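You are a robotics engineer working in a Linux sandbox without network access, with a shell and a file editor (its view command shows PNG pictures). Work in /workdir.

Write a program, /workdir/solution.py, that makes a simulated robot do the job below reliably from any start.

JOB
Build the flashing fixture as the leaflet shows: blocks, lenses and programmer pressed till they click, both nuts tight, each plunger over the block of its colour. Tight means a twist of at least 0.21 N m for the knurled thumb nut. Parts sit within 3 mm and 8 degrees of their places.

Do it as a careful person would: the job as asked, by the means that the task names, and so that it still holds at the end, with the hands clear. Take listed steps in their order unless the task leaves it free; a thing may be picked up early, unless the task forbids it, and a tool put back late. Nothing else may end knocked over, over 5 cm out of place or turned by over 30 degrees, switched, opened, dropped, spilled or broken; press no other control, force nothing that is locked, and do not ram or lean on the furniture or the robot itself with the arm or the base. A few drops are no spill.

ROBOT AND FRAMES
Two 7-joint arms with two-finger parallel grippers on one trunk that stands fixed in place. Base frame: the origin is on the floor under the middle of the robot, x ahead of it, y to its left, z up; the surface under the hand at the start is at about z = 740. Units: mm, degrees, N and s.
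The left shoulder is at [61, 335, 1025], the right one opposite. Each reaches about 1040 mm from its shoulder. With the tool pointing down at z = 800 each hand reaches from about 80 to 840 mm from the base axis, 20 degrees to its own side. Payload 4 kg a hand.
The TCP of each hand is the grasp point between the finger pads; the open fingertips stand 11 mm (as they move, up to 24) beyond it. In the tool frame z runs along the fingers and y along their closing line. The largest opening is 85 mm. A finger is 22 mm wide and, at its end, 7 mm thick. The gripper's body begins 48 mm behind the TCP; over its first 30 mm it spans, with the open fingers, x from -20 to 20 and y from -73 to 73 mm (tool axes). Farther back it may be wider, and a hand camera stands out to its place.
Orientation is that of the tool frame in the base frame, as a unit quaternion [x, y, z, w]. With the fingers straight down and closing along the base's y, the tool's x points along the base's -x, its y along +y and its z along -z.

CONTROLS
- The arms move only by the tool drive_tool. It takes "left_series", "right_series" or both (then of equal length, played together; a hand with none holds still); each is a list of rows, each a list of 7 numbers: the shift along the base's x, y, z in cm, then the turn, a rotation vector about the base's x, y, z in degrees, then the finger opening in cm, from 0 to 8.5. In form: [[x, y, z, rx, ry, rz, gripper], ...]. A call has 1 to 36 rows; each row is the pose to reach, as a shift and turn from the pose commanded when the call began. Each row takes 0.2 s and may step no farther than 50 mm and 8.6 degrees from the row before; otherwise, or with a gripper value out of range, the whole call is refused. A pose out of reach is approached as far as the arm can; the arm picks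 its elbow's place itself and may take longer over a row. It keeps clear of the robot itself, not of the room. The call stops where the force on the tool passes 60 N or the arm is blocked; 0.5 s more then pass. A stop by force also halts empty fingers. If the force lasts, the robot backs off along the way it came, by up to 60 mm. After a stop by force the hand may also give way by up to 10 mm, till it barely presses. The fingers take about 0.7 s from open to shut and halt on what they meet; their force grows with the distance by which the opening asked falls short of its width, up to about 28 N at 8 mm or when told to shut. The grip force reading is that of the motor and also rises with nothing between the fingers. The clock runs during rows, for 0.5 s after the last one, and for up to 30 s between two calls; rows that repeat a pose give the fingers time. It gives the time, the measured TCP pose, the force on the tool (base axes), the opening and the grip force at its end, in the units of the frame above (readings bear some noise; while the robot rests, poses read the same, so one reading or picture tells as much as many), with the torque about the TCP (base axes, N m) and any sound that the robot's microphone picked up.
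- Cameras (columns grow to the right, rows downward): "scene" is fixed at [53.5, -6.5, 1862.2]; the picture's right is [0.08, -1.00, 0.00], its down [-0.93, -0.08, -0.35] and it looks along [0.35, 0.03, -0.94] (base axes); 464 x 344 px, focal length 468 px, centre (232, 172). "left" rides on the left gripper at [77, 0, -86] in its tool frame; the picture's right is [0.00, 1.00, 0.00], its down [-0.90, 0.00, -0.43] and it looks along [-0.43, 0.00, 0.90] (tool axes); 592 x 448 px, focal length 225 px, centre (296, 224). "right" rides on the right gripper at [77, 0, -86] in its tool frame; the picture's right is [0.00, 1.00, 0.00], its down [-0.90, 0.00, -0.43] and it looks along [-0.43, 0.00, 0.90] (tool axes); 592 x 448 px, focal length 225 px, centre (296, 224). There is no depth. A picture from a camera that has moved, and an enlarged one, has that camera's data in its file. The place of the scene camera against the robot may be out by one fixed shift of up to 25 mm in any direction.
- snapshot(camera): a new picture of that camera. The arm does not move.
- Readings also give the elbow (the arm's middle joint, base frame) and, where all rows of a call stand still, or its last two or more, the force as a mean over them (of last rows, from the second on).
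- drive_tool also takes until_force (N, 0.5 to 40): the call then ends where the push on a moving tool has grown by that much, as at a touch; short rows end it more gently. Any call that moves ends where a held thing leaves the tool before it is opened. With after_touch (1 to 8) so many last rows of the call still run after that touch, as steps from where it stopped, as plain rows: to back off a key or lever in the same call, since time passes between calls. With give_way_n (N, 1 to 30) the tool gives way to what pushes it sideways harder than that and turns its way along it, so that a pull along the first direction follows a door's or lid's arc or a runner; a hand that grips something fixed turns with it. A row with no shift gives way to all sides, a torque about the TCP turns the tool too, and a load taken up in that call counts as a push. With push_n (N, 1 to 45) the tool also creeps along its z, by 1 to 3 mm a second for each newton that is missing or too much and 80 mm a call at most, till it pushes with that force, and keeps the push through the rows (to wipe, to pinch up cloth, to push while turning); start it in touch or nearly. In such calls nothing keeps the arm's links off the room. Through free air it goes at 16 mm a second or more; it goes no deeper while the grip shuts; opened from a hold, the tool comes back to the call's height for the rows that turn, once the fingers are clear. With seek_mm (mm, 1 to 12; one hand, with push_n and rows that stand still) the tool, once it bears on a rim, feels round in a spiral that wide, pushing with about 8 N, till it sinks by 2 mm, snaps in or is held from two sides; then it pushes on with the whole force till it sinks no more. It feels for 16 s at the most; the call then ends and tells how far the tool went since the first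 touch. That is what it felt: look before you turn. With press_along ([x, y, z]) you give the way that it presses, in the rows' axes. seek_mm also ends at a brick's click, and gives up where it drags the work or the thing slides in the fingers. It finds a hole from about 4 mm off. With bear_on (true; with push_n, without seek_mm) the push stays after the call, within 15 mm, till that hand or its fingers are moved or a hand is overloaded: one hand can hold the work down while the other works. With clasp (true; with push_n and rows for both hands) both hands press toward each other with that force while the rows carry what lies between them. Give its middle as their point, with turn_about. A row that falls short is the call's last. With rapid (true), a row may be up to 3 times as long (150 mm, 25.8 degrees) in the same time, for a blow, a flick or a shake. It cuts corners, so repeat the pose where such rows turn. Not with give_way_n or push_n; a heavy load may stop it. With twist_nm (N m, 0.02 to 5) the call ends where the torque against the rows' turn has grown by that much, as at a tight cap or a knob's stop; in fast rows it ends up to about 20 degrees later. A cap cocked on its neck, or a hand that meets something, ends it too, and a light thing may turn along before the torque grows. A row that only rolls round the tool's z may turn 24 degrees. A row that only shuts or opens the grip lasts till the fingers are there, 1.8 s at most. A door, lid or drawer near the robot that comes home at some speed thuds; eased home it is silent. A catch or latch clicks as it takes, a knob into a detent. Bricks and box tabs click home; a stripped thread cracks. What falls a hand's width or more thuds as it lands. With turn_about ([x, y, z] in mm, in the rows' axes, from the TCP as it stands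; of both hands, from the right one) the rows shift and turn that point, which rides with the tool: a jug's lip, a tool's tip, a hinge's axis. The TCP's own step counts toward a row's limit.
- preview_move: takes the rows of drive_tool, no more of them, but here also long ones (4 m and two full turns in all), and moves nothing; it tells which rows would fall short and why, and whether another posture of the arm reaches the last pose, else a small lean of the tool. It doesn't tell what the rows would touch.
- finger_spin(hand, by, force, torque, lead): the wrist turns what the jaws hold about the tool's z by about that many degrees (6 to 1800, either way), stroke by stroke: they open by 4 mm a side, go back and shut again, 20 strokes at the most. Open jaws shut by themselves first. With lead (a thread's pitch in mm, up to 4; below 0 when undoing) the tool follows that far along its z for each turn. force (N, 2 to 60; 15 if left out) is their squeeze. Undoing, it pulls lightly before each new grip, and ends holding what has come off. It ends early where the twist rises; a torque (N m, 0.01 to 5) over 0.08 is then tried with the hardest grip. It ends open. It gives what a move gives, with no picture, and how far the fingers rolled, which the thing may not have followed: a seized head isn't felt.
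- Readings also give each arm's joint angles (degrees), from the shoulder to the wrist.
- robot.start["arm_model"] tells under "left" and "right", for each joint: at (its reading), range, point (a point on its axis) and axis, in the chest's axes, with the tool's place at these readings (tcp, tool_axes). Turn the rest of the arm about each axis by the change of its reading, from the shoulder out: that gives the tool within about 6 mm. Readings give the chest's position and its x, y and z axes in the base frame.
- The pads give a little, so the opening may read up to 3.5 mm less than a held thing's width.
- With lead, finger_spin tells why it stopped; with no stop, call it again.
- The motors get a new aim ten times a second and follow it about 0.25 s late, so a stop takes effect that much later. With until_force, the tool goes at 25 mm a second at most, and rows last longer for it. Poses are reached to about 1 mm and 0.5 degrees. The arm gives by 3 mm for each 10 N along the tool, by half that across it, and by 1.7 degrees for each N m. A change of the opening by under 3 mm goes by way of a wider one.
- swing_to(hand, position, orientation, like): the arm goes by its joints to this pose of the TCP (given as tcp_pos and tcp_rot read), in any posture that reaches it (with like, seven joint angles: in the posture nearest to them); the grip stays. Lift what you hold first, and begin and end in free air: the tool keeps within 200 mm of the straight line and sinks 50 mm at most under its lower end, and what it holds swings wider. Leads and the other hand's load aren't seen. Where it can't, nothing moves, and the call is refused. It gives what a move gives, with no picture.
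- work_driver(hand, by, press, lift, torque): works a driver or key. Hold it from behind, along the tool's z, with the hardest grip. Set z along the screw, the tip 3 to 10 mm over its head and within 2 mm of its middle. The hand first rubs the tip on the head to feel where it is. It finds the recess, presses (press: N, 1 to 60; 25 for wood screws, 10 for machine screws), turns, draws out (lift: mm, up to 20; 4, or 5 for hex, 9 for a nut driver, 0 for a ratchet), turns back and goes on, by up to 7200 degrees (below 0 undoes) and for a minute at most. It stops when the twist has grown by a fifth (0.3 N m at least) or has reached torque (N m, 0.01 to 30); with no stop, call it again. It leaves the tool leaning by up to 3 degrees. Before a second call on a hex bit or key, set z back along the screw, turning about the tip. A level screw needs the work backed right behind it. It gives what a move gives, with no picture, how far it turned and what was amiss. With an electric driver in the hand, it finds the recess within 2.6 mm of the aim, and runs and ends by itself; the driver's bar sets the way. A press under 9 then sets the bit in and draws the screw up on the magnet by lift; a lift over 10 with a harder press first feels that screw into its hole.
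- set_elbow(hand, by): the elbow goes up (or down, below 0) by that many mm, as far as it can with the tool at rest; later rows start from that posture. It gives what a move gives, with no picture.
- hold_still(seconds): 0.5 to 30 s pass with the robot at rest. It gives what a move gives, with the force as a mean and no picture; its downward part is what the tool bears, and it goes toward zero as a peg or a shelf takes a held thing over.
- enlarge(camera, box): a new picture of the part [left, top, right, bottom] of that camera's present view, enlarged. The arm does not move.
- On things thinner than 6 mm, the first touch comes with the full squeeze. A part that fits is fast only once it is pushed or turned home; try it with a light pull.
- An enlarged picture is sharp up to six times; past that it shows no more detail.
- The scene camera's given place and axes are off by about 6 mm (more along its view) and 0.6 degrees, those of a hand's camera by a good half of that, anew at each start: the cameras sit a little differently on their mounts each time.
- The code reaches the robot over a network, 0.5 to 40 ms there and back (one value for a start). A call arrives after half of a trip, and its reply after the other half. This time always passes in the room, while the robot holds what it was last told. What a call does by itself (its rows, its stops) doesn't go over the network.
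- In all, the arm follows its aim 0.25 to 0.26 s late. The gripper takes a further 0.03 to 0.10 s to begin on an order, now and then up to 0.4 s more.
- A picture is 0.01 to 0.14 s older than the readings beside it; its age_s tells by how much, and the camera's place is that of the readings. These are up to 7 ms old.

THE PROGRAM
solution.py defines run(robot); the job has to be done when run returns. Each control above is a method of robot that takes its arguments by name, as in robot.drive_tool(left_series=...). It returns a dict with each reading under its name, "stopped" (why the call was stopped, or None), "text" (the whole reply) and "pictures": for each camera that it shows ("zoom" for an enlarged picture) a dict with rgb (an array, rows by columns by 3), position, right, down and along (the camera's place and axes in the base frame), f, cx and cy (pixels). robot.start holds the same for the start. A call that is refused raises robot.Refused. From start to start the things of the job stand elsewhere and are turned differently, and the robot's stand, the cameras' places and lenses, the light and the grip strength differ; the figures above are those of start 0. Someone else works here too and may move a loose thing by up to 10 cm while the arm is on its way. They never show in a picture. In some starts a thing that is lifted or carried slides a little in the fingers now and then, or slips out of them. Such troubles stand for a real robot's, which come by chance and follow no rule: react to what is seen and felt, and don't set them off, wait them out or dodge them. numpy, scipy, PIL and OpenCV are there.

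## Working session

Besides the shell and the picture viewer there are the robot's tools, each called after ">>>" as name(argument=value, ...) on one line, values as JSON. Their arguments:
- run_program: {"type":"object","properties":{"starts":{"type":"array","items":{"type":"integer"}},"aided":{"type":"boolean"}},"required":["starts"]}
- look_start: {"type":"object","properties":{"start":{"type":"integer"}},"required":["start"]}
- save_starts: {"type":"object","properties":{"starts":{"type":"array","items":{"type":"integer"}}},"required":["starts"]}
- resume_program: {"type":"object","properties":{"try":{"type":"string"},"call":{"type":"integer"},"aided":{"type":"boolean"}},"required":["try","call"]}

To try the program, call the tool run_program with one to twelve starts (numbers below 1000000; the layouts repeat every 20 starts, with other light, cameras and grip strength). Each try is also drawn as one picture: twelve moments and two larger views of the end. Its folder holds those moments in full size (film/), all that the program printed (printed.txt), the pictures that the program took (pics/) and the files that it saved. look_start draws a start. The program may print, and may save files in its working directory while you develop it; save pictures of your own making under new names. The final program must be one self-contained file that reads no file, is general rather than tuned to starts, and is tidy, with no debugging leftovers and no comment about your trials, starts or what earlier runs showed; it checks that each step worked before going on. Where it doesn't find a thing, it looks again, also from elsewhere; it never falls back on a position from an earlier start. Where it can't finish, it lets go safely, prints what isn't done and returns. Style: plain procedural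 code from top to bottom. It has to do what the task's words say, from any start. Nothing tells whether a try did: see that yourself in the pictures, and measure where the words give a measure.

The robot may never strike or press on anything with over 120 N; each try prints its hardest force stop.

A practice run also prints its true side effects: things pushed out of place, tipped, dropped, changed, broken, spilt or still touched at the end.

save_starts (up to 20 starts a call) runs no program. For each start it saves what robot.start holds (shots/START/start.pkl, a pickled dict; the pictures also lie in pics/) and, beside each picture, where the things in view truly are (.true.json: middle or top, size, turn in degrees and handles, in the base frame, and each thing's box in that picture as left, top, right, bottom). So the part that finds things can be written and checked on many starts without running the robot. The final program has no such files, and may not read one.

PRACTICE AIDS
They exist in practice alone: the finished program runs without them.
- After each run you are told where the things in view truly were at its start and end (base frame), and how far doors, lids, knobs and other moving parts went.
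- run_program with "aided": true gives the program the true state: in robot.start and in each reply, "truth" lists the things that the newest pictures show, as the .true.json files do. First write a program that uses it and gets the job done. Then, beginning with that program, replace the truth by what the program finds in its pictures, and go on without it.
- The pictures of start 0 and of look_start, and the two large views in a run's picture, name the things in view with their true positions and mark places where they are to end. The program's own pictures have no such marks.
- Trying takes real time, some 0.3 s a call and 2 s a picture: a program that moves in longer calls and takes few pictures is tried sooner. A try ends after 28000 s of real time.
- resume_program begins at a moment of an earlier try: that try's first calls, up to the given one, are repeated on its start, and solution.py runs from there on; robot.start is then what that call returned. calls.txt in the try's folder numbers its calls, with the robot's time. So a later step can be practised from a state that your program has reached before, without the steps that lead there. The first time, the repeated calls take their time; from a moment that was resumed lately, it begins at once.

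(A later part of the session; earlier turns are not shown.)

```bash
cd /workdir && cat src/a_geometry.py src/b_shapes.py
```

```text
"""Builds the flashing fixture: finds each part with the hand cameras, fits it, and checks it.

Units are mm, degrees and N. A pose is a 4 x 4 matrix in the robot's base frame.
"""
from contextlib import suppress

import cv2
import numpy as np
from numpy.linalg import inv as inverse
from scipy.spatial import cKDTree
from scipy.spatial.transform import Rotation

UP = np.array([0.0, 0.0, 1.0])


# ---------------------------------------------------------------- poses and solids

def shift(x=0.0, y=0.0, z=0.0):
    pose = np.eye(4)
    pose[:3, 3] = x, y, z
    return pose


def turn(x=0.0, y=0.0, z=0.0):
    """A pure rotation, given as a rotation vector in degrees."""
    pose = np.eye(4)
    pose[:3, :3] = cv2.Rodrigues(np.radians([x, y, z]))[0]
    return pose


def apply(pose, points):
    return np.asarray(points, float) @ pose[:3, :3].T + pose[:3, 3]


def nudged(pose, step):
    """The pose shifted by step[:3] and turned about its own origin by step[3:], in base axes."""
    result = turn(*step[3:]) @ pose
    result[:3, 3] = pose[:3, 3] + step[:3]
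    return result


def between(start, end):
    """The step for which nudged(start, step) is end."""
    spin = Rotation.from_matrix(end[:3, :3] @ start[:3, :3].T).as_rotvec(degrees=True)
    return np.concatenate([end[:3, 3] - start[:3, 3], spin])


def unit(vectors):
    vectors = np.asarray(vectors, float)
    return vectors / np.maximum(np.linalg.norm(vectors, axis=-1, keepdims=True), 1e-9)


def angle(a, b):
    return np.degrees(np.arccos(np.clip(unit(a) @ unit(b), -1, 1)))


def apart(a, b):
    """Horizontal distance between two poses."""
    return np.linalg.norm(a[:2, 3] - b[:2, 3])


def heading(vector):
    return np.degrees(np.arctan2(vector[1], vector[0]))


def box(length, width, low, high, x=0.0, y=0.0):
    """A solid is its middle, its half sizes, and whether it is round about z."""
    return [x, y, (low + high) / 2, length / 2, width / 2, (high - low) / 2, 0]


def rod(diameter, low, high, x=0.0, y=0.0):
    return [x, y, (low + high) / 2, diameter / 2, diameter / 2, (high - low) / 2, 1]


def distance_to(solids, points):
    """Distance of each point from the nearest solid; negative inside."""
    nearest = np.full(len(points), np.inf)
    for solid in solids:
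        d = np.abs(points - solid[:3])
        if solid[6]:
            d = np.column_stack([np.hypot(d[:, 0], d[:, 1]) - solid[3], d[:, 2] - solid[5]])
        else:
            d = d - solid[3:6]
        outside = np.maximum(d, 0)
        nearest = np.minimum(nearest, np.sqrt((outside * outside).sum(1)) + np.minimum(d.max(1), 0))
    return nearest


def hidden_by(solids, eye, points, margin=-0.2):
    """Whether the line from the eye to each point passes through a solid grown by margin."""
    solids = np.array(solids)[:, None]
    rays = points - eye
    rays[np.abs(rays) < 1e-6] = 1e-6
    origin, half = eye - solids[..., :3], solids[..., 3:6] + margin
    a, b = (-half - origin) / rays, (half - origin) / rays
    enter, leave = np.minimum(a, b).max(2), np.maximum(a, b).min(2)
    square = (rays[:, :2] ** 2).sum(1)
    middle = -(rays[:, :2] * origin[..., :2]).sum(2) / square
    spread = middle ** 2 - ((origin[..., :2] ** 2).sum(2) - half[..., 0] ** 2) / square
    root = np.where(solids[..., 6], np.sqrt(np.maximum(spread, 0)), np.inf)
    enter, leave = np.maximum(enter, middle - root), np.minimum(leave, middle + root)
    return ((enter < leave) & (enter < 1) & (leave > 0)).any(0)


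def line(start, end, spacing):
    """Points along a line, each with its tangent, as rows of six."""
    start, end = np.asarray(start, float), np.asarray(end, float)
    count = max(2, round(np.linalg.norm(end - start) / spacing))
    points = start + np.outer((np.arange(count) + 0.5) / count, end - start)
    return np.hstack([points, np.tile(unit(end - start), (count, 1))])


def circle(diameter, z, x=0.0, y=0.0, spacing=1.5):
    a = np.linspace(0, 2 * np.pi, max(10, round(np.pi * diameter / spacing)), endpoint=False)
    cos, sin, r = np.cos(a), np.sin(a), diameter / 2
    return np.column_stack([x + r * cos, y + r * sin, z + 0 * a, -sin, cos, 0 * a])


def rectangle(length, width, z, x=0.0, y=0.0, spacing=1.5):
    corners = [(x + i * length / 2, y + j * width / 2, z) for i, j in ((-1, -1), (1, -1), (1, 1), (-1, 1))]
    return np.vstack([line(corners[k - 1], corners[k], spacing) for k in range(4)])


def creases(solid, spacing=1.5):
    """The edges of a solid, as points with tangents."""
    x, y, z, a, b, c, is_round = solid
    if is_round:
        return np.vstack([circle(2 * a, z + s * c, x, y, spacing) for s in (-1, 1)])
    uprights = [line((x + i * a, y + j * b, z - c), (x + i * a, y + j * b, z + c), spacing)
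                for i in (-1, 1) for j in (-1, 1)]
    return np.vstack([rectangle(2 * a, 2 * b, z + s * c, x, y, spacing) for s in (-1, 1)] + uprights)


def skin(solid, spacing):
    """Points all over the surface of a solid."""
    x, y, z, a, b, c, is_round = solid
    grid = [np.linspace(-half, half, 2 + int(2 * half / spacing)) for half in (a, b, c)]
    points = np.stack(np.meshgrid(*grid), -1).reshape(-1, 3)
    points = points[(np.abs(points) > np.array([a, b, c]) - 1e-6).any(1)]
    if is_round:
        points[:, :2] *= np.minimum(1, a / np.maximum(np.hypot(*points[:, :2].T), 1e-6))[:, None]
    return points + (x, y, z)


# ---------------------------------------------------------------- the things of the job

TABLE = 740.0
DECK = 24.0
POSTS = (-115.0, 115.0)
SOCKETS = {"red": -62.0, "yellow": 0.0, "blue": 62.0}
LAMPS = {"green": (-88.0, -44.0), "red": (-26.0, -44.0)}
HEADER = (86.0, -46.0)

# Hue and its tolerance, then the ranges of saturation and of brightness against the table's.
PAINTS = dict(red=(0, 12, 0.35, 1, 0.15, 9), orange=(22, 9, 0.4, 1, 0.15, 9), yellow=(47, 15, 0.35, 1, 0.15, 9),
              green=(130, 35, 0.3, 1, 0.15, 9), blue=(224, 14, 0.42, 1, 0.15, 9), deck=(212, 10, 0.18, 0.62, 0.3, 9),
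              white=(0, 180, 0, 0.25, 0.7, 9), bright=(0, 180, 0, 0.25, 1.2, 9), dark=(0, 180, 0, 0.3, 0, 0.78),
              brass=(42, 24, 0.03, 1, 0.4, 9), table=(0, 180, 0, 0.22, 0.5, 1.7))


def shape(solids, coat, marks=(), sharp=None, spacing=1.5, **more):
    """A thing's solids, points that show its paint, its edges (those of the sharp solids, and marks) and its skin.

    A part also has its period (the turn after which it looks the same; 0 if it is round), its holds (the turn,
    width, foot and top of each place where the fingers may grip) and its rests (the tilts about x and y in
    which it can lie, the usual one first, each with its period).
    """
    sharp = solids if sharp is None else sharp
    points = np.vstack([skin(solid, 3.5 if min(solid[3:5]) < 30 else 5 if solid[3] > 97 else 12) for solid in solids])
    points = points[distance_to(solids, points) > -0.5]
    middle = (points.min(0) + points.max(0)) / 2
    return dict(solids=solids, coat=np.asarray(coat, float)[:, :3], barrels=[solid for solid in sharp if solid[6]],
                edges=np.vstack([creases(solid, spacing) for solid in sharp] + list(marks)), skin=points,
                middle=middle, radius=np.linalg.norm(points - middle, axis=1).max(), **more)


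def base_shape():
    slab = [box(279.6, 115.6, 0, DECK - 1)]
    posts = [rod(10, DECK, 95, x) for x in POSTS] + [rod(8, 95, 114.3, x) for x in POSTS]
    walls = [box(31 if j else 3, 3 if j else 31, DECK, DECK + 6, x + 14 * i, 14 * j)
             for x in SOCKETS.values() for i, j in ((-1, 0), (1, 0), (0, -1), (0, 1))]
    collars = [rod(16.1, DECK, DECK + 3, *lamp) for lamp in LAMPS.values()]
    pegs = [rod(8, DECK + 3, DECK + 13, *lamp) for lamp in LAMPS.values()]
    header = [box(30.2, 10.2, DECK, DECK + 6, *HEADER)]
    marks = [circle(3.2, DECK + 0.1, x + i, j, 0.8) for x in SOCKETS.values() for i in (-6, 6) for j in (-6, 6)]
    marks += [rectangle(30.9, 30.9, DECK + 6, x) for x in SOCKETS.values()]
    marks += [circle(size, DECK + z, *lamp) for lamp in LAMPS.values() for size, z in ((22, 0.1), (16.1, 3))]
    marks += [creases(header[0], 2.5), creases(slab[0], 6)]
    return shape(slab + posts + walls + collars + pegs + header, rectangle(266, 104, DECK, spacing=15), marks, posts, 4,
                 surround=rectangle(310, 146, DECK, spacing=15))


def tray_shape(fittings, marks=()):
    rim = [box(309 if j else 4, 4 if j else 238, 0, 10, 152.5 * i, 117 * j) for i, j in ((-1, 0), (1, 0), (0, -1), (0, 1))]
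    marks = [rectangle(length, length - 71, z, spacing=12) for length, z in ((309, 0), (309, 10), (302, 4))] + list(marks)
    return shape([box(309, 238, 0, 4)] + rim + fittings, rectangle(298, 227, 8, spacing=15), marks, fittings, 4,
                 surround=rectangle(333, 262, 8, spacing=15))


def leaflet_shape():
    steps = [box(193 - 0.62 * z, 420, z, z + 16, 0.31 * z) for z in range(0, 256, 16)]
    corners = [(-98, -211, 2), (60, -211, 257), (60, 211, 257), (-98, 211, 2)]
    marks = [line(corners[k - 1], corners[k], 10) for k in range(4)]
    surround = [line((-110, -205, 4), (-110, 205, 4), 20)] + [line((-94, y, 4), (-94, 1.2 * y, 4), 5) for y in (-215, 215)]
    return shape(steps, line((-94, -208, 4), (-94, 208, 4), 10), marks, [], surround=np.vstack(surround))


def strip_shape(width, height, hole):
    holes = [circle(10.85, height, x) for x in POSTS] + [circle(hole, height, x) for x in SOCKETS.values()]
    return shape([box(259.8, width, 0, height)], rectangle(252, width - 9, height, spacing=10), holes, spacing=4,
                 surround=rectangle(276, width + 14, height, spacing=10), period=180,
                 holds=[(0, width, 0, height)], rests=[(0, 0, 180)])


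def tube_shape(diameter, height):
    marks = [circle(12.5, 0), circle(12.5, height)]
    return shape([rod(diameter, 0, height)], circle((diameter + 12.5) / 2, height), marks,
                 period=0, flips=True, holds=[(0, diameter, 0, height)], rests=[(0, 0, 0), (0, 90, 180)])


def block_shape():
    body = [box(24, 24, 0.6, 15.3)]
    pins = [rod(2.2, 15, 25, i, j) for i in (-6, 6) for j in (-6, 6)]
    return shape(body + pins, skin(box(19, 19, 3, 13), 8), sharp=body,
                 pins=np.vstack([line((*pin[:2], 17), (*pin[:2], 25), 1) for pin in pins]),
                 period=90, holds=[(0, 24, 1, 15)], rests=[(0, 0, 90), (0, 90, 360), (0, 180, 90)])


def lens_shape():
    solids = [rod(15.9, 0, 8.3), rod(13, 8.3, 12.8), rod(7, 12.8, 15.5)]
    lens = shape(solids, skin(rod(11, 3, 12), 5), [circle(15.9, 0)], [], dome=(7.95, 8.25),
                 period=0, holds=[(0, 16, 0, 8.5)], rests=[(0, 0, 0), (0, 90, 360), (0, 135, 360), (0, 180, 0)])
    return dict(lens, barrels=solids[:1])


def programmer_shape():
    solids = [box(35.1, 13.6, 8.1, 28.9), box(26, 6, 0, 8.1)]
    return shape(solids, skin(box(31, 10, 11, 26), 9), [rectangle(9, 3.4, 30)],
                 period=180, holds=[(0, 14, 9, 29), (90, 36, 9, 29)],
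                 rests=[(0, 0, 180), (0, 90, 360), (90, 0, 360), (0, 180, 180)])


def ring_shape():
    return shape([rod(48.1, 6.7, 15.7), rod(39.5, 0, 6.7)], circle(43, 15.7, spacing=5), [circle(37.7, 15.7), circle(33, 0)],
                 period=0, holds=[(0, 48, 7, 16)], rests=[(0, 0, 0), (0, 90, 360), (0, 180, 0)])


def nut_shape():
    return shape([rod(30, 4.9, 14.9), rod(16, 0, 4.9)], circle(20, 15, spacing=3), [circle(10.3, 0), circle(10.3, 14.9)],
                 period=0, holds=[(0, 30, 5, 15)], rests=[(0, 0, 0), (0, 90, 360), (0, 180, 0)])


def plunger_shape():
    head, shaft = rod(22, 0, 12), rod(8, -35, 0)
    plunger = shape([head, shaft, rod(18, 12, 14), rod(5.1, -38, -35)], skin(rod(16, 3, 10), 6),
                    [circle(18, 14), circle(5.15, -38)], [head],
                    period=0, holds=[(0, 22, 0, 12), (0, 8, -34, -10)],
                    rests=[(0, 79, 360), (0, 94, 360), (0, 108, 360), (0, 180, 0)], usual=2)
    return dict(plunger, barrels=[head, shaft])


SHAPES = {
    "base": base_shape(),
    "rail tray": tray_shape([box(8, 124, 4, 16, x, 36) for x in (-92, 92)]),
    "rack tray": tray_shape([box(23.6, 170, 4, 34, 106.3), box(12, 34, 4, 10.3, -104, -64)],
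                            [circle(9, 34, 106.3, y) for y in SOCKETS.values()]),
    "leaflet": leaflet_shape(),
    "block": block_shape(),
    "lens": lens_shape(),
    "programmer": programmer_shape(),
    "bush": tube_shape(22, 16),
    "plate": strip_shape(53.8, 8, 40.8),
    "ring": ring_shape(),
    "sleeve": tube_shape(19.9, 40),
    "bar": strip_shape(28.2, 10, 8.7),
    "nut": nut_shape(),
    "plunger": plunger_shape(),
}

KIT = [("base", "deck"), ("rail tray", "dark"), ("rack tray", "dark"), ("leaflet", "bright"), ("plate", "orange"),
       ("bar", "bright"), ("programmer", "orange"), *[("lens", colour) for colour in LAMPS],
       *[(kind, colour) for kind in ("block", "plunger") for colour in SOCKETS],
       *[("bush", "brass")] * 2, *[("ring", "white")] * 3, *[("sleeve", "dark")] * 2, *[("nut", "white")] * 2]

things = []


def fingertip_reach(gap):
    """How far the fingertips stand beyond the TCP at this opening."""
    return np.interp(gap, (0, 15, 30, 45, 60, 72, 85), (23.8, 24.3, 23.6, 21.7, 18.8, 15.5, 10.9))


def finger_solids(gap):
    tip = fingertip_reach(gap)
    solids = [box(40, 146, -100, -48)]
    for side in (-1, 1):
        for length, inner, outer, low, high in ((22, 0, 7, -38, 0), (23, 7, 13.5, -38, -5.5),
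                                                (30, 0, 21, -44, -31), (36, 0, 34, -56, -37), (38, 0, 44, -75, -56)):
            outer = min(outer, 75 - gap / 2)
            solids.append(box(length, outer - inner, tip + low, tip + high, 0, side * (gap + inner + outer) / 2))
    return solids


WRIST_SOLIDS = [rod(92, -360, -85), box(38, 46, -130, -77, 78), box(28, 46, -130, -76, -45), box(60, 92, -185, -130, 55)]
```

```bash
cd /workdir && cat src/c_vision.py
```

```text
# ---------------------------------------------------------------- fitting shapes to pictures

def project(picture, points):
    """Pixel coordinates of points in the base frame; a pixel's middle is at a whole number."""
    local = (np.asarray(points, float) - picture["eye"][:3, 3]) @ picture["eye"][:3, :3]
    return picture["centre"] + picture["f"] * local[..., :2] / np.maximum(local[..., 2:], 1.0)


def on_level(picture, pixels, z):
    """The points at height z that these pixels show."""
    flat = (np.asarray(pixels, float) - picture["centre"]) / picture["f"]
    rays = flat @ picture["eye"][:3, :2].T + picture["eye"][:3, 2]
    return picture["eye"][:3, 3] + rays * (z - picture["eye"][2, 3]) / np.minimum(rays[..., 2:], -0.05)


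def sample(image, pixels):
    pixels = np.asarray(pixels, np.float32)
    return cv2.remap(image, pixels[..., 0], pixels[..., 1], cv2.INTER_LINEAR, borderMode=cv2.BORDER_REPLICATE)


def scale_at(picture, point):
    """Pixels to a millimetre at a point."""
    return picture["f"] / max((point - picture["eye"][:3, 3]) @ picture["eye"][:3, 2], 1.0)


def middle_of(thing, pose=None):
    return apply(thing["pose"] if pose is None else pose, thing["middle"])


def in_sight(eye, points, subject, screens=()):
    """Whether each point can be seen from the eye, past the screens and all things but the subject."""
    screens = [*screens] + [(thing["solids"], thing["pose"], middle_of(thing), thing["radius"])
                            for thing in things if thing is not subject and thing["pose"] is not None]
    seen, rays = np.ones(len(points), bool), unit(points - eye)
    for solids, pose, middle, radius in screens:
        near = seen & (((middle - eye) ** 2).sum() - (rays @ (middle - eye)) ** 2 < radius ** 2)
        if near.any():
            back = inverse(pose)
            seen[near] = ~hidden_by(solids, apply(back, eye), apply(back, points[near]), -0.4)
    return seen


def in_view(picture, points, subject=None):
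    """Whether each point lies in the picture, hidden neither by the hand nor by any thing but the subject."""
    pixels = project(picture, points)
    seen = ((pixels > 3) & (pixels < np.array(picture["image"].shape[1::-1]) - 4)).all(1)
    fingers = (finger_solids(picture["gap"]), picture["tool"], picture["tool"][:3, 3], 90)
    seen[seen] = in_sight(picture["eye"][:3, 3], points[seen], subject, [fingers])
    return seen


def outline(shape, eye):
    """The edges of a shape that show from the eye, all in the shape's own frame."""
    edges = [shape["edges"]]
    for x, y, z, r, _, half, _ in shape["barrels"]:
        away = np.hypot(eye[0] - x, eye[1] - y)
        for side in (-1, 1) if away > 1.5 * r else ():
            a = np.arctan2(eye[1] - y, eye[0] - x) + side * np.arccos(r / away)
            foot = np.array([x + r * np.cos(a), y + r * np.sin(a), z])
            edges.append(line(foot - half * UP, foot + half * UP, 1.5))
    if "dome" in shape:
        r, z = shape["dome"]
        sight = eye - z * UP
        near = r / np.linalg.norm(sight)
        across = unit(np.cross(sight, (0.6, 0.8, 0.0)))
        axes = np.array([across, np.cross(unit(sight), across), unit(sight)])
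        rim = circle(2 * r * np.sqrt(1 - near ** 2), r * near, spacing=1.0)
        rim = np.hstack([rim[:, :3] @ axes + z * UP, rim[:, 3:] @ axes])
        edges.append(rim[rim[:, 2] > z])
    edges = np.vstack(edges)
    return edges[~hidden_by(shape["solids"], eye, edges[:, :3])]


def drawn(shape, pose, picture):
    """Where a shape's edges should show: their points, pixels and normals, and the share in view."""
    edges = outline(shape, apply(inverse(pose), picture["eye"][:3, 3]))
    points = apply(pose, edges[:, :3])
    pixels = project(picture, points)
    along = project(picture, points + 0.1 * edges[:, 3:] @ pose[:3, :3].T) - pixels
    useful = np.linalg.norm(along, axis=1) > 0.025 * scale_at(picture, pose[:3, 3])
    keep = useful & in_view(picture, points, shape)
    return points[keep], pixels[keep], unit(along[keep])[:, ::-1] * (1, -1), keep.sum() / max(useful.sum(), 1)


def edge_offsets(picture, pixels, normals, reach):
    """How far along each normal the likeliest edge lies, within reach pixels, and its contrast."""
    steps = np.arange(-np.ceil(reach) - 1.5, np.ceil(reach) + 1.6, 0.5)
    profile = sample(picture["image"], pixels[:, None] + steps[:, None] * normals[:, None])
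    slope = np.linalg.norm(profile[:, 4:] - profile[:, :-4], axis=2)
    steps = steps[3:-3]
    left, middle, right = slope[:, :-2], slope[:, 1:-1], slope[:, 2:]
    peaks = (middle >= left) & (middle >= right)
    best = np.argmax(peaks * np.sqrt(middle) * np.exp(-(steps / reach) ** 2), axis=1)
    left, middle, right, peaks = (a[np.arange(len(best)), best] for a in (left, middle, right, peaks))
    fine = 0.25 * (right - left) / np.maximum(2 * middle - left - right, 1e-3)
    return steps[best] + np.clip(fine, -0.25, 0.25), middle * peaks


def pull_on(picture, points, normals):
    """Pixels that each point moves along its normal for a millimetre along the base's axes."""
    axes = picture["eye"][:3, :3]
    local = (points - picture["eye"][:3, 3]) @ axes
    inward = -(normals * local[:, :2]).sum(1) / local[:, 2]
    return picture["f"] / local[:, 2:] * np.column_stack([normals, inward]) @ axes.T


def fit(shape, guess, pictures, slack, reaches=(2.5, 1.5, 0.8, 0.5), axes=np.eye(3)):
    """Moves a shape onto the edges in the pictures.

    slack is how far the guess may be out along and about the given axes; reaches are the
    distances in mm within which edges are looked for, round by round. Gives the pose, and the
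    matrix that tells how firmly the edges fix it.
    """
    frame = np.kron(np.eye(2), axes)
    stiffness = frame @ np.diag(1 / np.square(slack)) @ frame.T
    pose, firmness = guess, np.zeros((6, 6))
    for reach in reaches:
        rows, offsets, weights, limits = [], [], [], []
        for picture in pictures:
            points, pixels, normals, _ = drawn(shape, pose, picture)
            if len(points) < 8:
                continue
            limit = max(1.5, reach * scale_at(picture, pose[:3, 3]))
            offset, contrast = edge_offsets(picture, pixels, normals, limit)
            pull = pull_on(picture, points, normals)
            rows.append(np.hstack([pull, np.radians(np.cross(points - pose[:3, 3], pull))]))
            offsets.append(offset)
            weights.append(np.clip((contrast - picture["grain"]) / 20, 0, 1))
            limits.append(np.full(len(points), limit))
        if not rows:
            break
        rows, offsets, weights, limits = map(np.concatenate, (rows, offsets, weights, limits))
        step, so_far = np.zeros(6), between(guess, pose)
        for share in (0.8, 0.5, 0.3, 0.3):
            trust = weights / (1 + ((offsets - rows @ step) / (share * limits)) ** 2) ** 2
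            firmness = (rows.T * trust / 4) @ rows
            step = np.linalg.solve(firmness + stiffness, (rows.T * trust / 4) @ offsets - stiffness @ so_far)
        pose = nudged(pose, step)
    return pose, firmness


def support(shape, pose, picture, within=0.45):
    """The share of a shape's edges that the picture bears out, and the share that is in view."""
    _, pixels, normals, share = drawn(shape, pose, picture)
    if len(pixels) < 8:
        return 0.0, 0.0
    limit = max(1.0, within * scale_at(picture, pose[:3, 3]))
    offset, contrast = edge_offsets(picture, pixels, normals, limit)
    strength = np.clip((contrast - picture["grain"]) / 12, 0, 1)
    return float(np.mean(strength * (np.abs(offset) < limit))), share
```

```bash
cd /workdir && cat src/c_zfinding.py
```

```text
# ---------------------------------------------------------------- finding things

PLAN, PLAN_STEP = ((100, 1200), (-850, 850)), 3.0
CARRIERS = ("base", "rail tray", "rack tray", "plate", "bar")


def painted(picture, paint):
    """The mask of the pixels that have this paint."""
    if paint not in picture:
        hue, tolerance, *ranges = PAINTS[paint]
        h, s, v = cv2.split(cv2.cvtColor(picture["image"] / robot_state[picture["hand"]]["grey"], cv2.COLOR_RGB2HSV))
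        picture[paint] = ((np.abs((h - hue + 180) % 360 - 180) <= tolerance) & (s >= ranges[0]) & (s <= ranges[1])
                          & (v >= ranges[2]) & (v <= ranges[3]))
    return np.float32(picture[paint])


def table_grey(pictures):
    """The colour that the bare table has in a camera's pictures."""
    pixels = np.vstack([picture["image"][::6, ::6].reshape(-1, 3) for picture in pictures])
    _, saturation, value = cv2.cvtColor(pixels[None], cv2.COLOR_RGB2HSV)[0].T
    return np.median(pixels[(saturation < 0.35) & (value > np.percentile(value, 35))], axis=0)


def rating(thing, pose, pictures):
    """How well the pictures that show the place bear the thing out there, from 0 to 1."""
    total, weight = 0.0, 1e-6
    coat = apply(pose, thing["coat"])
    for picture in pictures:
        edges, share = support(thing, pose, picture)
        seen = in_view(picture, coat, thing)
        if seen.any():
            paint = sample(painted(picture, thing["paint"]), project(picture, coat[seen])[None]).mean()
            total += share ** 2 * edges * min(1.0, paint / 0.7)
            weight += share ** 2
    return total / max(weight, 0.1)


def showing(pictures, thing, pose):
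    """The pictures in whose frame a thing at this pose lies, wholly or in part."""
    middle = middle_of(thing, pose)
    return [picture for picture in pictures
            if (np.abs(project(picture, middle) - np.array(picture["image"].shape[1::-1]) / 2)
                < np.array(picture["image"].shape[1::-1]) / 2 + 0.6 * thing["radius"] * scale_at(picture, middle)).all()]


def coarse(picture, point):
    """A copy of the picture at about a pixel to the mm at a point, with its edges sorted by direction."""
    factor = min(1.0, round(1.1 / scale_at(picture, point), 1) or 0.1)
    if factor not in picture["copies"]:
        image = cv2.resize(picture["image"], None, fx=factor, fy=factor, interpolation=cv2.INTER_AREA)
        image = cv2.GaussianBlur(image, (0, 0), 0.4 if factor > 0.7 else 0.8)
        du, dv = (cv2.Sobel(image, cv2.CV_32F, i, 1 - i) / 4 for i in (1, 0))
        uu, uv, vv = (du * du).sum(2), (du * dv).sum(2), (dv * dv).sum(2)
        size = np.sqrt(uu + vv)
        strength = np.maximum(size - picture["grain"] / 2, 0) / (size + 12)
        layers = [strength * ((np.cos(a) ** 2 * uu + np.sin(2 * a) * uv + np.sin(a) ** 2 * vv) / (size ** 2 + 1)) ** 4
                  for a in np.arange(12) * np.pi / 12]
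        layers = np.uint8(255 * np.array(layers))
        picture["copies"][factor] = dict(tool=picture["tool"], eye=picture["eye"], gap=picture["gap"], image=layers[0],
                                         layers=layers, f=picture["f"] * factor,
                                         centre=(picture["centre"] + 0.5) * factor - 0.5)
    return picture["copies"][factor]


def slide(thing, pose, picture, reach):
    """Slides a thing's edges over the picture by up to reach mm; gives the best match and the pose there."""
    middle = middle_of(thing, pose)
    small = coarse(picture, middle)
    _, pixels, normals, share = drawn(thing, pose, small)
    if len(pixels) < 8:
        return 0.0, pose
    half = int(reach * scale_at(small, middle)) + 1
    kinds = np.round(np.arctan2(normals[:, 1], normals[:, 0]) * 12 / np.pi).astype(int) % 12
    match = sum(cv2.getRectSubPix(small["layers"][kind], (2 * half + 1,) * 2, tuple(pixel), patchType=cv2.CV_32F)
                for kind, pixel in zip(kinds, pixels.tolist())) / (255 * len(pixels))
    _, best, _, place = cv2.minMaxLoc(match)
    moved = on_level(small, project(small, middle) + place - half, middle[2])
    return best * min(1.0, 2 * share), shift(*(moved - middle)) @ pose


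def plan_view(pictures, paint, z):
    """The table from above at height z: the share of the pictures in which each spot has the paint."""
    spots = np.stack(np.meshgrid(np.arange(*PLAN[0], PLAN_STEP), np.arange(*PLAN[1], PLAN_STEP), z), -1)[:, :, 0]
    total, count = np.zeros((2,) + spots.shape[:2], np.float32)
    for picture in pictures:
        pixels = project(picture, spots)
        inside = ((pixels > 0) & (pixels < picture["image"].shape[1::-1])).all(2)
        total += inside * sample(painted(picture, paint), pixels)
        count += inside
    return total / np.maximum(count, 1)


def plan_cells(points):
    return (points[..., :2] - (PLAN[0][0], PLAN[1][0])) / PLAN_STEP


def find_table(pictures):
    """Notes for each spot of the plan view how far inside the table's edge it lies."""
    bare = np.uint8(plan_view(pictures, "table", TABLE) > 0.5)
    for thing in things:
        if thing["pose"] is not None:
            cv2.fillConvexPoly(bare, cv2.convexHull(np.int32(plan_cells(apply(thing["pose"], thing["skin"])))), 1)
    _, labels, boxes, _ = cv2.connectedComponentsWithStats(cv2.morphologyEx(bare, cv2.MORPH_OPEN, np.ones((5, 5))))
    cells = np.argwhere(labels == 1 + np.argmax(boxes[1:, 4]))[:, ::-1]
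    table = cv2.fillConvexPoly(np.zeros(bare.shape, np.float32), cv2.convexHull(np.int32(cells)), 1)
    robot_state["table"] = cv2.distanceTransform(np.uint8(table), cv2.DIST_L2, 5) * PLAN_STEP


def from_edge(points):
    """How far points lie inside the table's edge."""
    return sample(robot_state["table"], plan_cells(points))


def likely_places(thing, pictures, z, count=4):
    """The poses at height z in which a thing's coat has its paint and its surround has not."""
    view = cv2.GaussianBlur(plan_view(pictures, thing["paint"], z + thing["coat"][0, 2]), (0, 0), 0.6)
    half = int(np.linalg.norm(thing["surround"][:, :2], axis=1).max() / PLAN_STEP) + 1
    best, yaws = np.zeros((2,) + view.shape)
    for yaw in range(-90, 90, 2):
        kernel = np.zeros((2 * half + 1,) * 2, np.float32)
        for points, sign in ((thing["coat"], 1), (thing["surround"][:, :3], -1)):
            cells = np.round(apply(turn(z=yaw), points) / PLAN_STEP + half).astype(int)
            np.add.at(kernel, (cells[:, 1], cells[:, 0]), sign / len(points))
        match = cv2.filter2D(view, -1, kernel, borderType=cv2.BORDER_CONSTANT)
        yaws[match > best] = yaw
        best = np.maximum(best, match)
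    poses = []
    for _ in range(count):
        column, row = cv2.minMaxLoc(best)[3]
        poses.append(shift(PLAN[0][0] + column * PLAN_STEP, PLAN[1][0] + row * PLAN_STEP, z) @ turn(z=yaws[row, column]))
        cv2.circle(best, (column, row), 20, 0, -1)
    return poses


def accent(thing, pose, pictures):
    """How much red there is where the base has its red socket; it tells the base's two ends apart."""
    if thing["kind"] != "base":
        return 0.0
    points = apply(pose, skin(box(40, 40, DECK + 5, DECK + 6, SOCKETS["red"]), 2))
    return max([sample(painted(picture, "red"), project(picture, points)[None]).mean() for picture in pictures] + [0])


def find_large(thing, pictures, least):
    """Looks for a large thing by its outline, and notes its pose if the pictures bear it out.

    The plate and the bar lie on their rails as a rule; if they aren't found there, they may lie lower or aslant.
    """
    flat, aslant = (8, 8, 0.5, 0.1, 0.1, 4), (8, 8, 4, 3, 2, 4)
    best = (0.0, None)
    for z, slack in ((16, flat), (0, flat), (4, flat), (9, aslant)) if "holds" in thing else ((0, flat),):
        for place in likely_places(thing, pictures, TABLE + z) if best[0] < 0.65 else ():
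            for guess in (place, place @ turn(z=180)):
                views = showing(pictures, thing, guess)
                pose = fit(thing, guess, views, slack, (8, 5, 3, 2, 1.2, 0.8))[0]
                score = rating(thing, pose, views) * (1 + accent(thing, pose, views))
                best = (score, pose) if score > best[0] + 0.03 else best
    if best[0] > least:
        pose = grounded(thing, best[1]) if "holds" in thing else best[1]
        thing.update(pose=pose, score=best[0], sure=best[0] > 0.65 and tilt_of(pose) < 0.5)


def base_in(picture, base):
    """The base's pose as one picture has it, and how firmly; no firmness at all where the picture doesn't bear it out."""
    for guess in (base["pose"], *(shift(z=z) @ base["pose"] @ turn(z=yaw) for yaw in (0, -2, 2) for z in (0, -8, 8))):
        guess = guess if guess is base["pose"] else slide(base, guess, picture, 25)[1]
        pose, firmness = fit(base, guess, [picture], (4, 4, 4, 1, 1, 2), (4, 2.5, 1.5, 1, 0.6, 0.5))
        edges, share = support(base, pose, picture)
        if edges > 0.7 or share < 0.3:
            break
    return pose, firmness * (edges > 0.7 and share > 0.3)


def calibrate(base, pictures):
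    """Finds how the hand cameras sit on their mounts, and where the base is, from many views of the base."""
    for _ in range(3):
        system = np.diag(1 / np.square([10, 10, 0.1, 0.1, 0.1, 5] + [4, 4, 5, 0.4, 0.4, 0.4] * 2))
        sums = -system @ np.r_[0, 0, base["pose"][2, 3] - TABLE, 0, 0, 0,
                               np.ravel([between(MOUNT, robot_state[hand]["mount"]) for hand in HANDS])]
        for picture in showing(pictures, base, base["pose"]):
            pose, firmness = base_in(picture, base)
            axes = picture["tool"][:3, :3]
            lever = np.radians(np.cross(axes.T, pose[:3, 3] - picture["eye"][:3, 3])).T
            mount = -np.block([[axes, lever], [0 * axes, axes]])
            rows = np.hstack([np.eye(6)] + [mount * (picture["hand"] == hand) for hand in HANDS])
            system += rows.T @ firmness @ rows
            sums += rows.T @ firmness @ between(base["pose"], pose)
        steps = np.linalg.solve(system, sums).reshape(3, 6)
        base["pose"] = nudged(base["pose"], steps[0])
        for hand, step in zip(HANDS, steps[1:]):
            robot_state[hand]["mount"] = nudged(robot_state[hand]["mount"], step)
        for picture in pictures:
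            develop(picture)


def ground(points, subject, least_width=0):
    """The height of the flat top that lies next below each point, or that the point has sunk into."""
    level = np.full(len(points), TABLE)
    for thing in things:
        if thing is not subject and thing["pose"] is not None and thing["kind"] in CARRIERS:
            local = apply(inverse(thing["pose"]), points)
            for solid in thing["solids"]:
                top = thing["pose"][2, 3] + solid[2] + solid[5]
                if 2 * min(solid[3:5]) >= least_width:
                    inside = (solid[3:5] - np.abs(local[:, :2] - solid[:2])).min(1)
                    over = (inside > 0) & (points[:, 2] > top - 3 - 2 * solid[5] * (inside > 2))
                    level[over] = np.maximum(level[over], top)
    return level


def tilt_of(pose):
    return angle(pose[:3, 2], UP)


def space_under(thing, pose):
    """How far a thing at this pose would hover over what is below it; negative where it would sink in."""
    points = apply(pose, thing["skin"])
    return (points[:, 2] - ground(points, thing, 8)).min() - max(thing["skin"][:, 2].min(), 0) * (pose[2, 2] > 0.99)


def grounded(thing, pose):
    """The pose set exactly on what is below it and in one of the thing's rests, where it is nearly so."""
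    for *tilt, _ in thing["rests"]:
        wanted = tilt_of(turn(*tilt))
        if wanted in (0, 180) and abs(tilt_of(pose) - wanted) < 3.5:
            axis = UP * np.sign(pose[2, 2])
            levelled = turn(*unit(np.cross(pose[:3, 2], axis)) * angle(pose[:3, 2], axis))
            pose = shift(*middle_of(thing, pose)) @ levelled @ shift(*-middle_of(thing, pose)) @ pose
    space = space_under(thing, pose)
    return shift(z=-space) @ pose if abs(space) < 2.5 else pose


def silhouette(thing, picture, grow):
    """The mask of the pixels that a thing's solids, grown by some mm, cover."""
    mask = np.zeros(picture["image"].shape[:2], np.uint8)
    signs = np.array([(i, j, k) for i in (-1, 1) for j in (-1, 1) for k in (-1, 1)])
    for solid in thing["solids"][1 if "tray" in thing["kind"] else 0:]:
        grown = np.add(solid, (0, 0, 0, grow, grow, grow, 0))
        points = creases(grown, 4)[:, :3] if solid[6] else grown[:3] + signs * grown[3:6]
        pixels = np.clip(project(picture, apply(thing["pose"], points)), -9000, 9000)
        cv2.fillConvexPoly(mask, cv2.convexHull(np.int32(np.round(pixels))), 1)
    return mask


def patches(picture, paint=None):
    """The patches of a picture that stand out from the table and that no known thing explains.

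    What has the given paint also counts where it lies on a large thing of another colour.
    """
    scale = scale_at(picture, on_level(picture, np.array(picture["image"].shape[1::-1]) / 2, TABLE))
    background = cv2.medianBlur(picture["rgb"], min(2 * int(30 * scale) + 1, 201)) + np.float32(12)
    strange = (np.abs(np.log((picture["image"] + 12) / background)).max(2) > 0.27).astype(np.uint8)
    strange[from_edge(on_level(picture, np.moveaxis(np.indices(strange.shape)[::-1], 0, -1), TABLE)) < 7] = 0
    for thing in things:
        if thing["pose"] is not None:
            on_top = painted(picture, paint) if paint not in (None, thing["paint"]) and thing["kind"] in CARRIERS else 0
            strange[silhouette(thing, picture, 3) > on_top] = 0
    strange = cv2.morphologyEx(strange, cv2.MORPH_OPEN, np.ones((int(2 * scale) + 1,) * 2, np.uint8))
    joined = cv2.morphologyEx(strange, cv2.MORPH_CLOSE, np.ones((int(6 * scale) + 1,) * 2, np.uint8))
    count, labels, boxes, _ = cv2.connectedComponentsWithStats(joined)
    return [np.argwhere((labels == label) & (strange > 0))[:, ::-1]
            for label in range(1, count) if 50 < boxes[label, 4] / scale ** 2 < 9000]


def resting(thing, picture, pixel, any_way):
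    """The poses in which a thing might rest with its middle at this pixel."""
    poses, heights = [], TABLE + np.arange(0, 104, 2.0)
    for *tilt, period in thing["rests"] if any_way else thing["rests"][:thing.get("usual", 1)]:
        points = apply(turn(*tilt), thing["skin"] - thing["middle"])
        foot = points[points[:, 2] < points[:, 2].min() + 0.2].mean(0)
        middles = on_level(picture, pixel, heights[:, None] - foot[2])
        for yaw in range(0, max(period, 1), 12):
            levels = ground(middles + apply(turn(z=yaw), foot), thing, 20)
            for level in np.unique(levels[np.abs(levels - heights) < 1.5].round())[-2:]:
                place = on_level(picture, pixel, level - foot[2])
                poses.append(shift(*place) @ turn(z=yaw) @ turn(*tilt) @ shift(*-thing["middle"]))
    return poses


def settle_on(thing, guess, pictures):
    """Fits a loose thing, which may lean a little, to the pictures."""
    pose = grounded(thing, fit(thing, guess, pictures, (4, 4, 1.5, 3, 3, 10), (2.5, 1.5, 1.0, 0.7))[0])
    lean = 0.05 if abs(pose[2, 2]) > 0.9999 else 1.0
    return fit(thing, pose, pictures, (2, 2, 0.1, lean, lean, 4), (0.8, 0.5))[0]


def painted_part(thing, picture, patch):
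    """The spots on the table that a patch's pixels with the thing's paint show, and their area."""
    if thing["kind"] != "nut":
        patch = patch[painted(picture, thing["paint"])[patch[:, 1], patch[:, 0]] > 0]
    spots = on_level(picture, patch, TABLE + 12)
    return spots, len(spots) and len(spots) / scale_at(picture, spots.mean(0)) ** 2


def candidates(thing, picture, patch, any_way):
    """The best matches of a thing in a patch of a picture, each with its pose."""
    spots, area = painted_part(thing, picture, patch)
    if area < 25:
        return []
    low, high = spots.min(0), spots.max(0)
    pixel = project(picture, (low + high) / 2)
    reach = (high - low).max() / 2 + thing["radius"] * 0.7
    matches = [slide(thing, pose, picture, reach) for pose in resting(thing, picture, pixel, any_way)]
    return sorted(matches, key=lambda match: -match[0])[:6 if any_way else 3]


def credit(thing, pose, pictures):
    """Lowers the rating of a pose that hovers, sinks in, hardly shows, or has a fallen block's pins where none are."""
    factor = np.interp(space_under(thing, pose), (-5, -2.5, 1.5, 4), (0.5, 1, 1, 0.7))
    factor *= min(1.0, max([support(thing, pose, picture)[1] for picture in pictures] + [0]) / 0.5)
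    if "pins" in thing and tilt_of(pose) > 45 and pictures:
        pins = dict(thing, edges=thing["pins"], solids=thing["solids"][:1])
        factor *= 0.7 + 0.3 * np.mean([support(pins, pose, picture, 1.4)[0] for picture in pictures])
    return factor


def sighting(thing, guess, pictures):
    """The rating of a loose thing fitted to the pictures from a guess, and its pose."""
    views = showing(pictures, thing, guess)
    pose = settle_on(thing, guess, views)
    return rating(thing, pose, views) * credit(thing, pose, views), pose


def sightings_of(thing, regions, pictures, any_way):
    """The poses in which a thing may lie in the patches of the pictures, each with its rating.

    A thing that may lie any way up may also lean on another, so its best poses are fitted once more, more freely.
    """
    found = [sighting(thing, guess, pictures) for picture, patch in regions
             for match, guess in candidates(thing, picture, patch, any_way)
             if match > 0.15 and rating(thing, guess, [picture]) > 0.1]
    for score, pose in sorted(found, key=lambda item: -item[0])[:5] if any_way else ():
        if 0.2 < score < 0.85:
            views = showing(pictures, thing, pose)
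            pose = fit(thing, pose, views, (4, 4, 4, 10, 10, 10), (4, 3, 2.5, 1.5, 1, 0.7))[0]
            score, pose = sighting(thing, pose, pictures)
            found.append((score - 0.03, pose))
    return found


def find_small(wanted, pictures, any_way=False, paint=None):
    """Looks for small things in the pictures and notes the poses of those that it finds."""
    for _ in range(3):
        missing = [thing for thing in wanted if thing["pose"] is None]
        sorts = {(thing["kind"], thing["paint"]): thing for thing in missing}
        regions = [(picture, patch) for picture in pictures if missing for patch in patches(picture, paint)]
        found = [(score, sort, pose) for sort, thing in sorts.items()
                 for score, pose in sightings_of(thing, regions, pictures, any_way)]
        for score, sort, pose in sorted(found, key=lambda item: -item[0]):
            thing = next((t for t in missing if t["pose"] is None and (t["kind"], t["paint"]) == sort), None)
            if score > 0.42 and thing and not crowded(thing, pose):
                thing.update(pose=pose, score=score, sure=score > 0.6 and tilt_of(pose) < 0.5)
        if all(thing["pose"] is None for thing in missing):
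            break


def unexplained(thing, pictures):
    """The places where the pictures show something unknown with the thing's paint, the likeliest first."""
    places = []
    for paint, weight in ((None, 10), (thing["paint"], 1)):
        for picture in pictures:
            for patch in patches(picture, paint):
                spots, area = painted_part(thing, picture, patch)
                if area > 25:
                    place = np.median(spots, axis=0)
                    same = next((other for other in places if np.linalg.norm(other[1] - place) < 30), None)
                    places += [] if same else [[0.0, place]]
                    (same or places[-1])[0] += weight * min(area, 300)
    return [place for _, place in sorted(places, key=lambda item: -item[0])]


def crowded(thing, pose):
    """Whether a thing at this pose would lie inside another."""
    points = apply(pose, thing["skin"] * 0.7 + thing["middle"] * 0.3)
    return any((distance_to(other["solids"], apply(inverse(other["pose"]), points)) < 0).mean() > 0.25
               for other in things if other is not thing and other["pose"] is not None)
```

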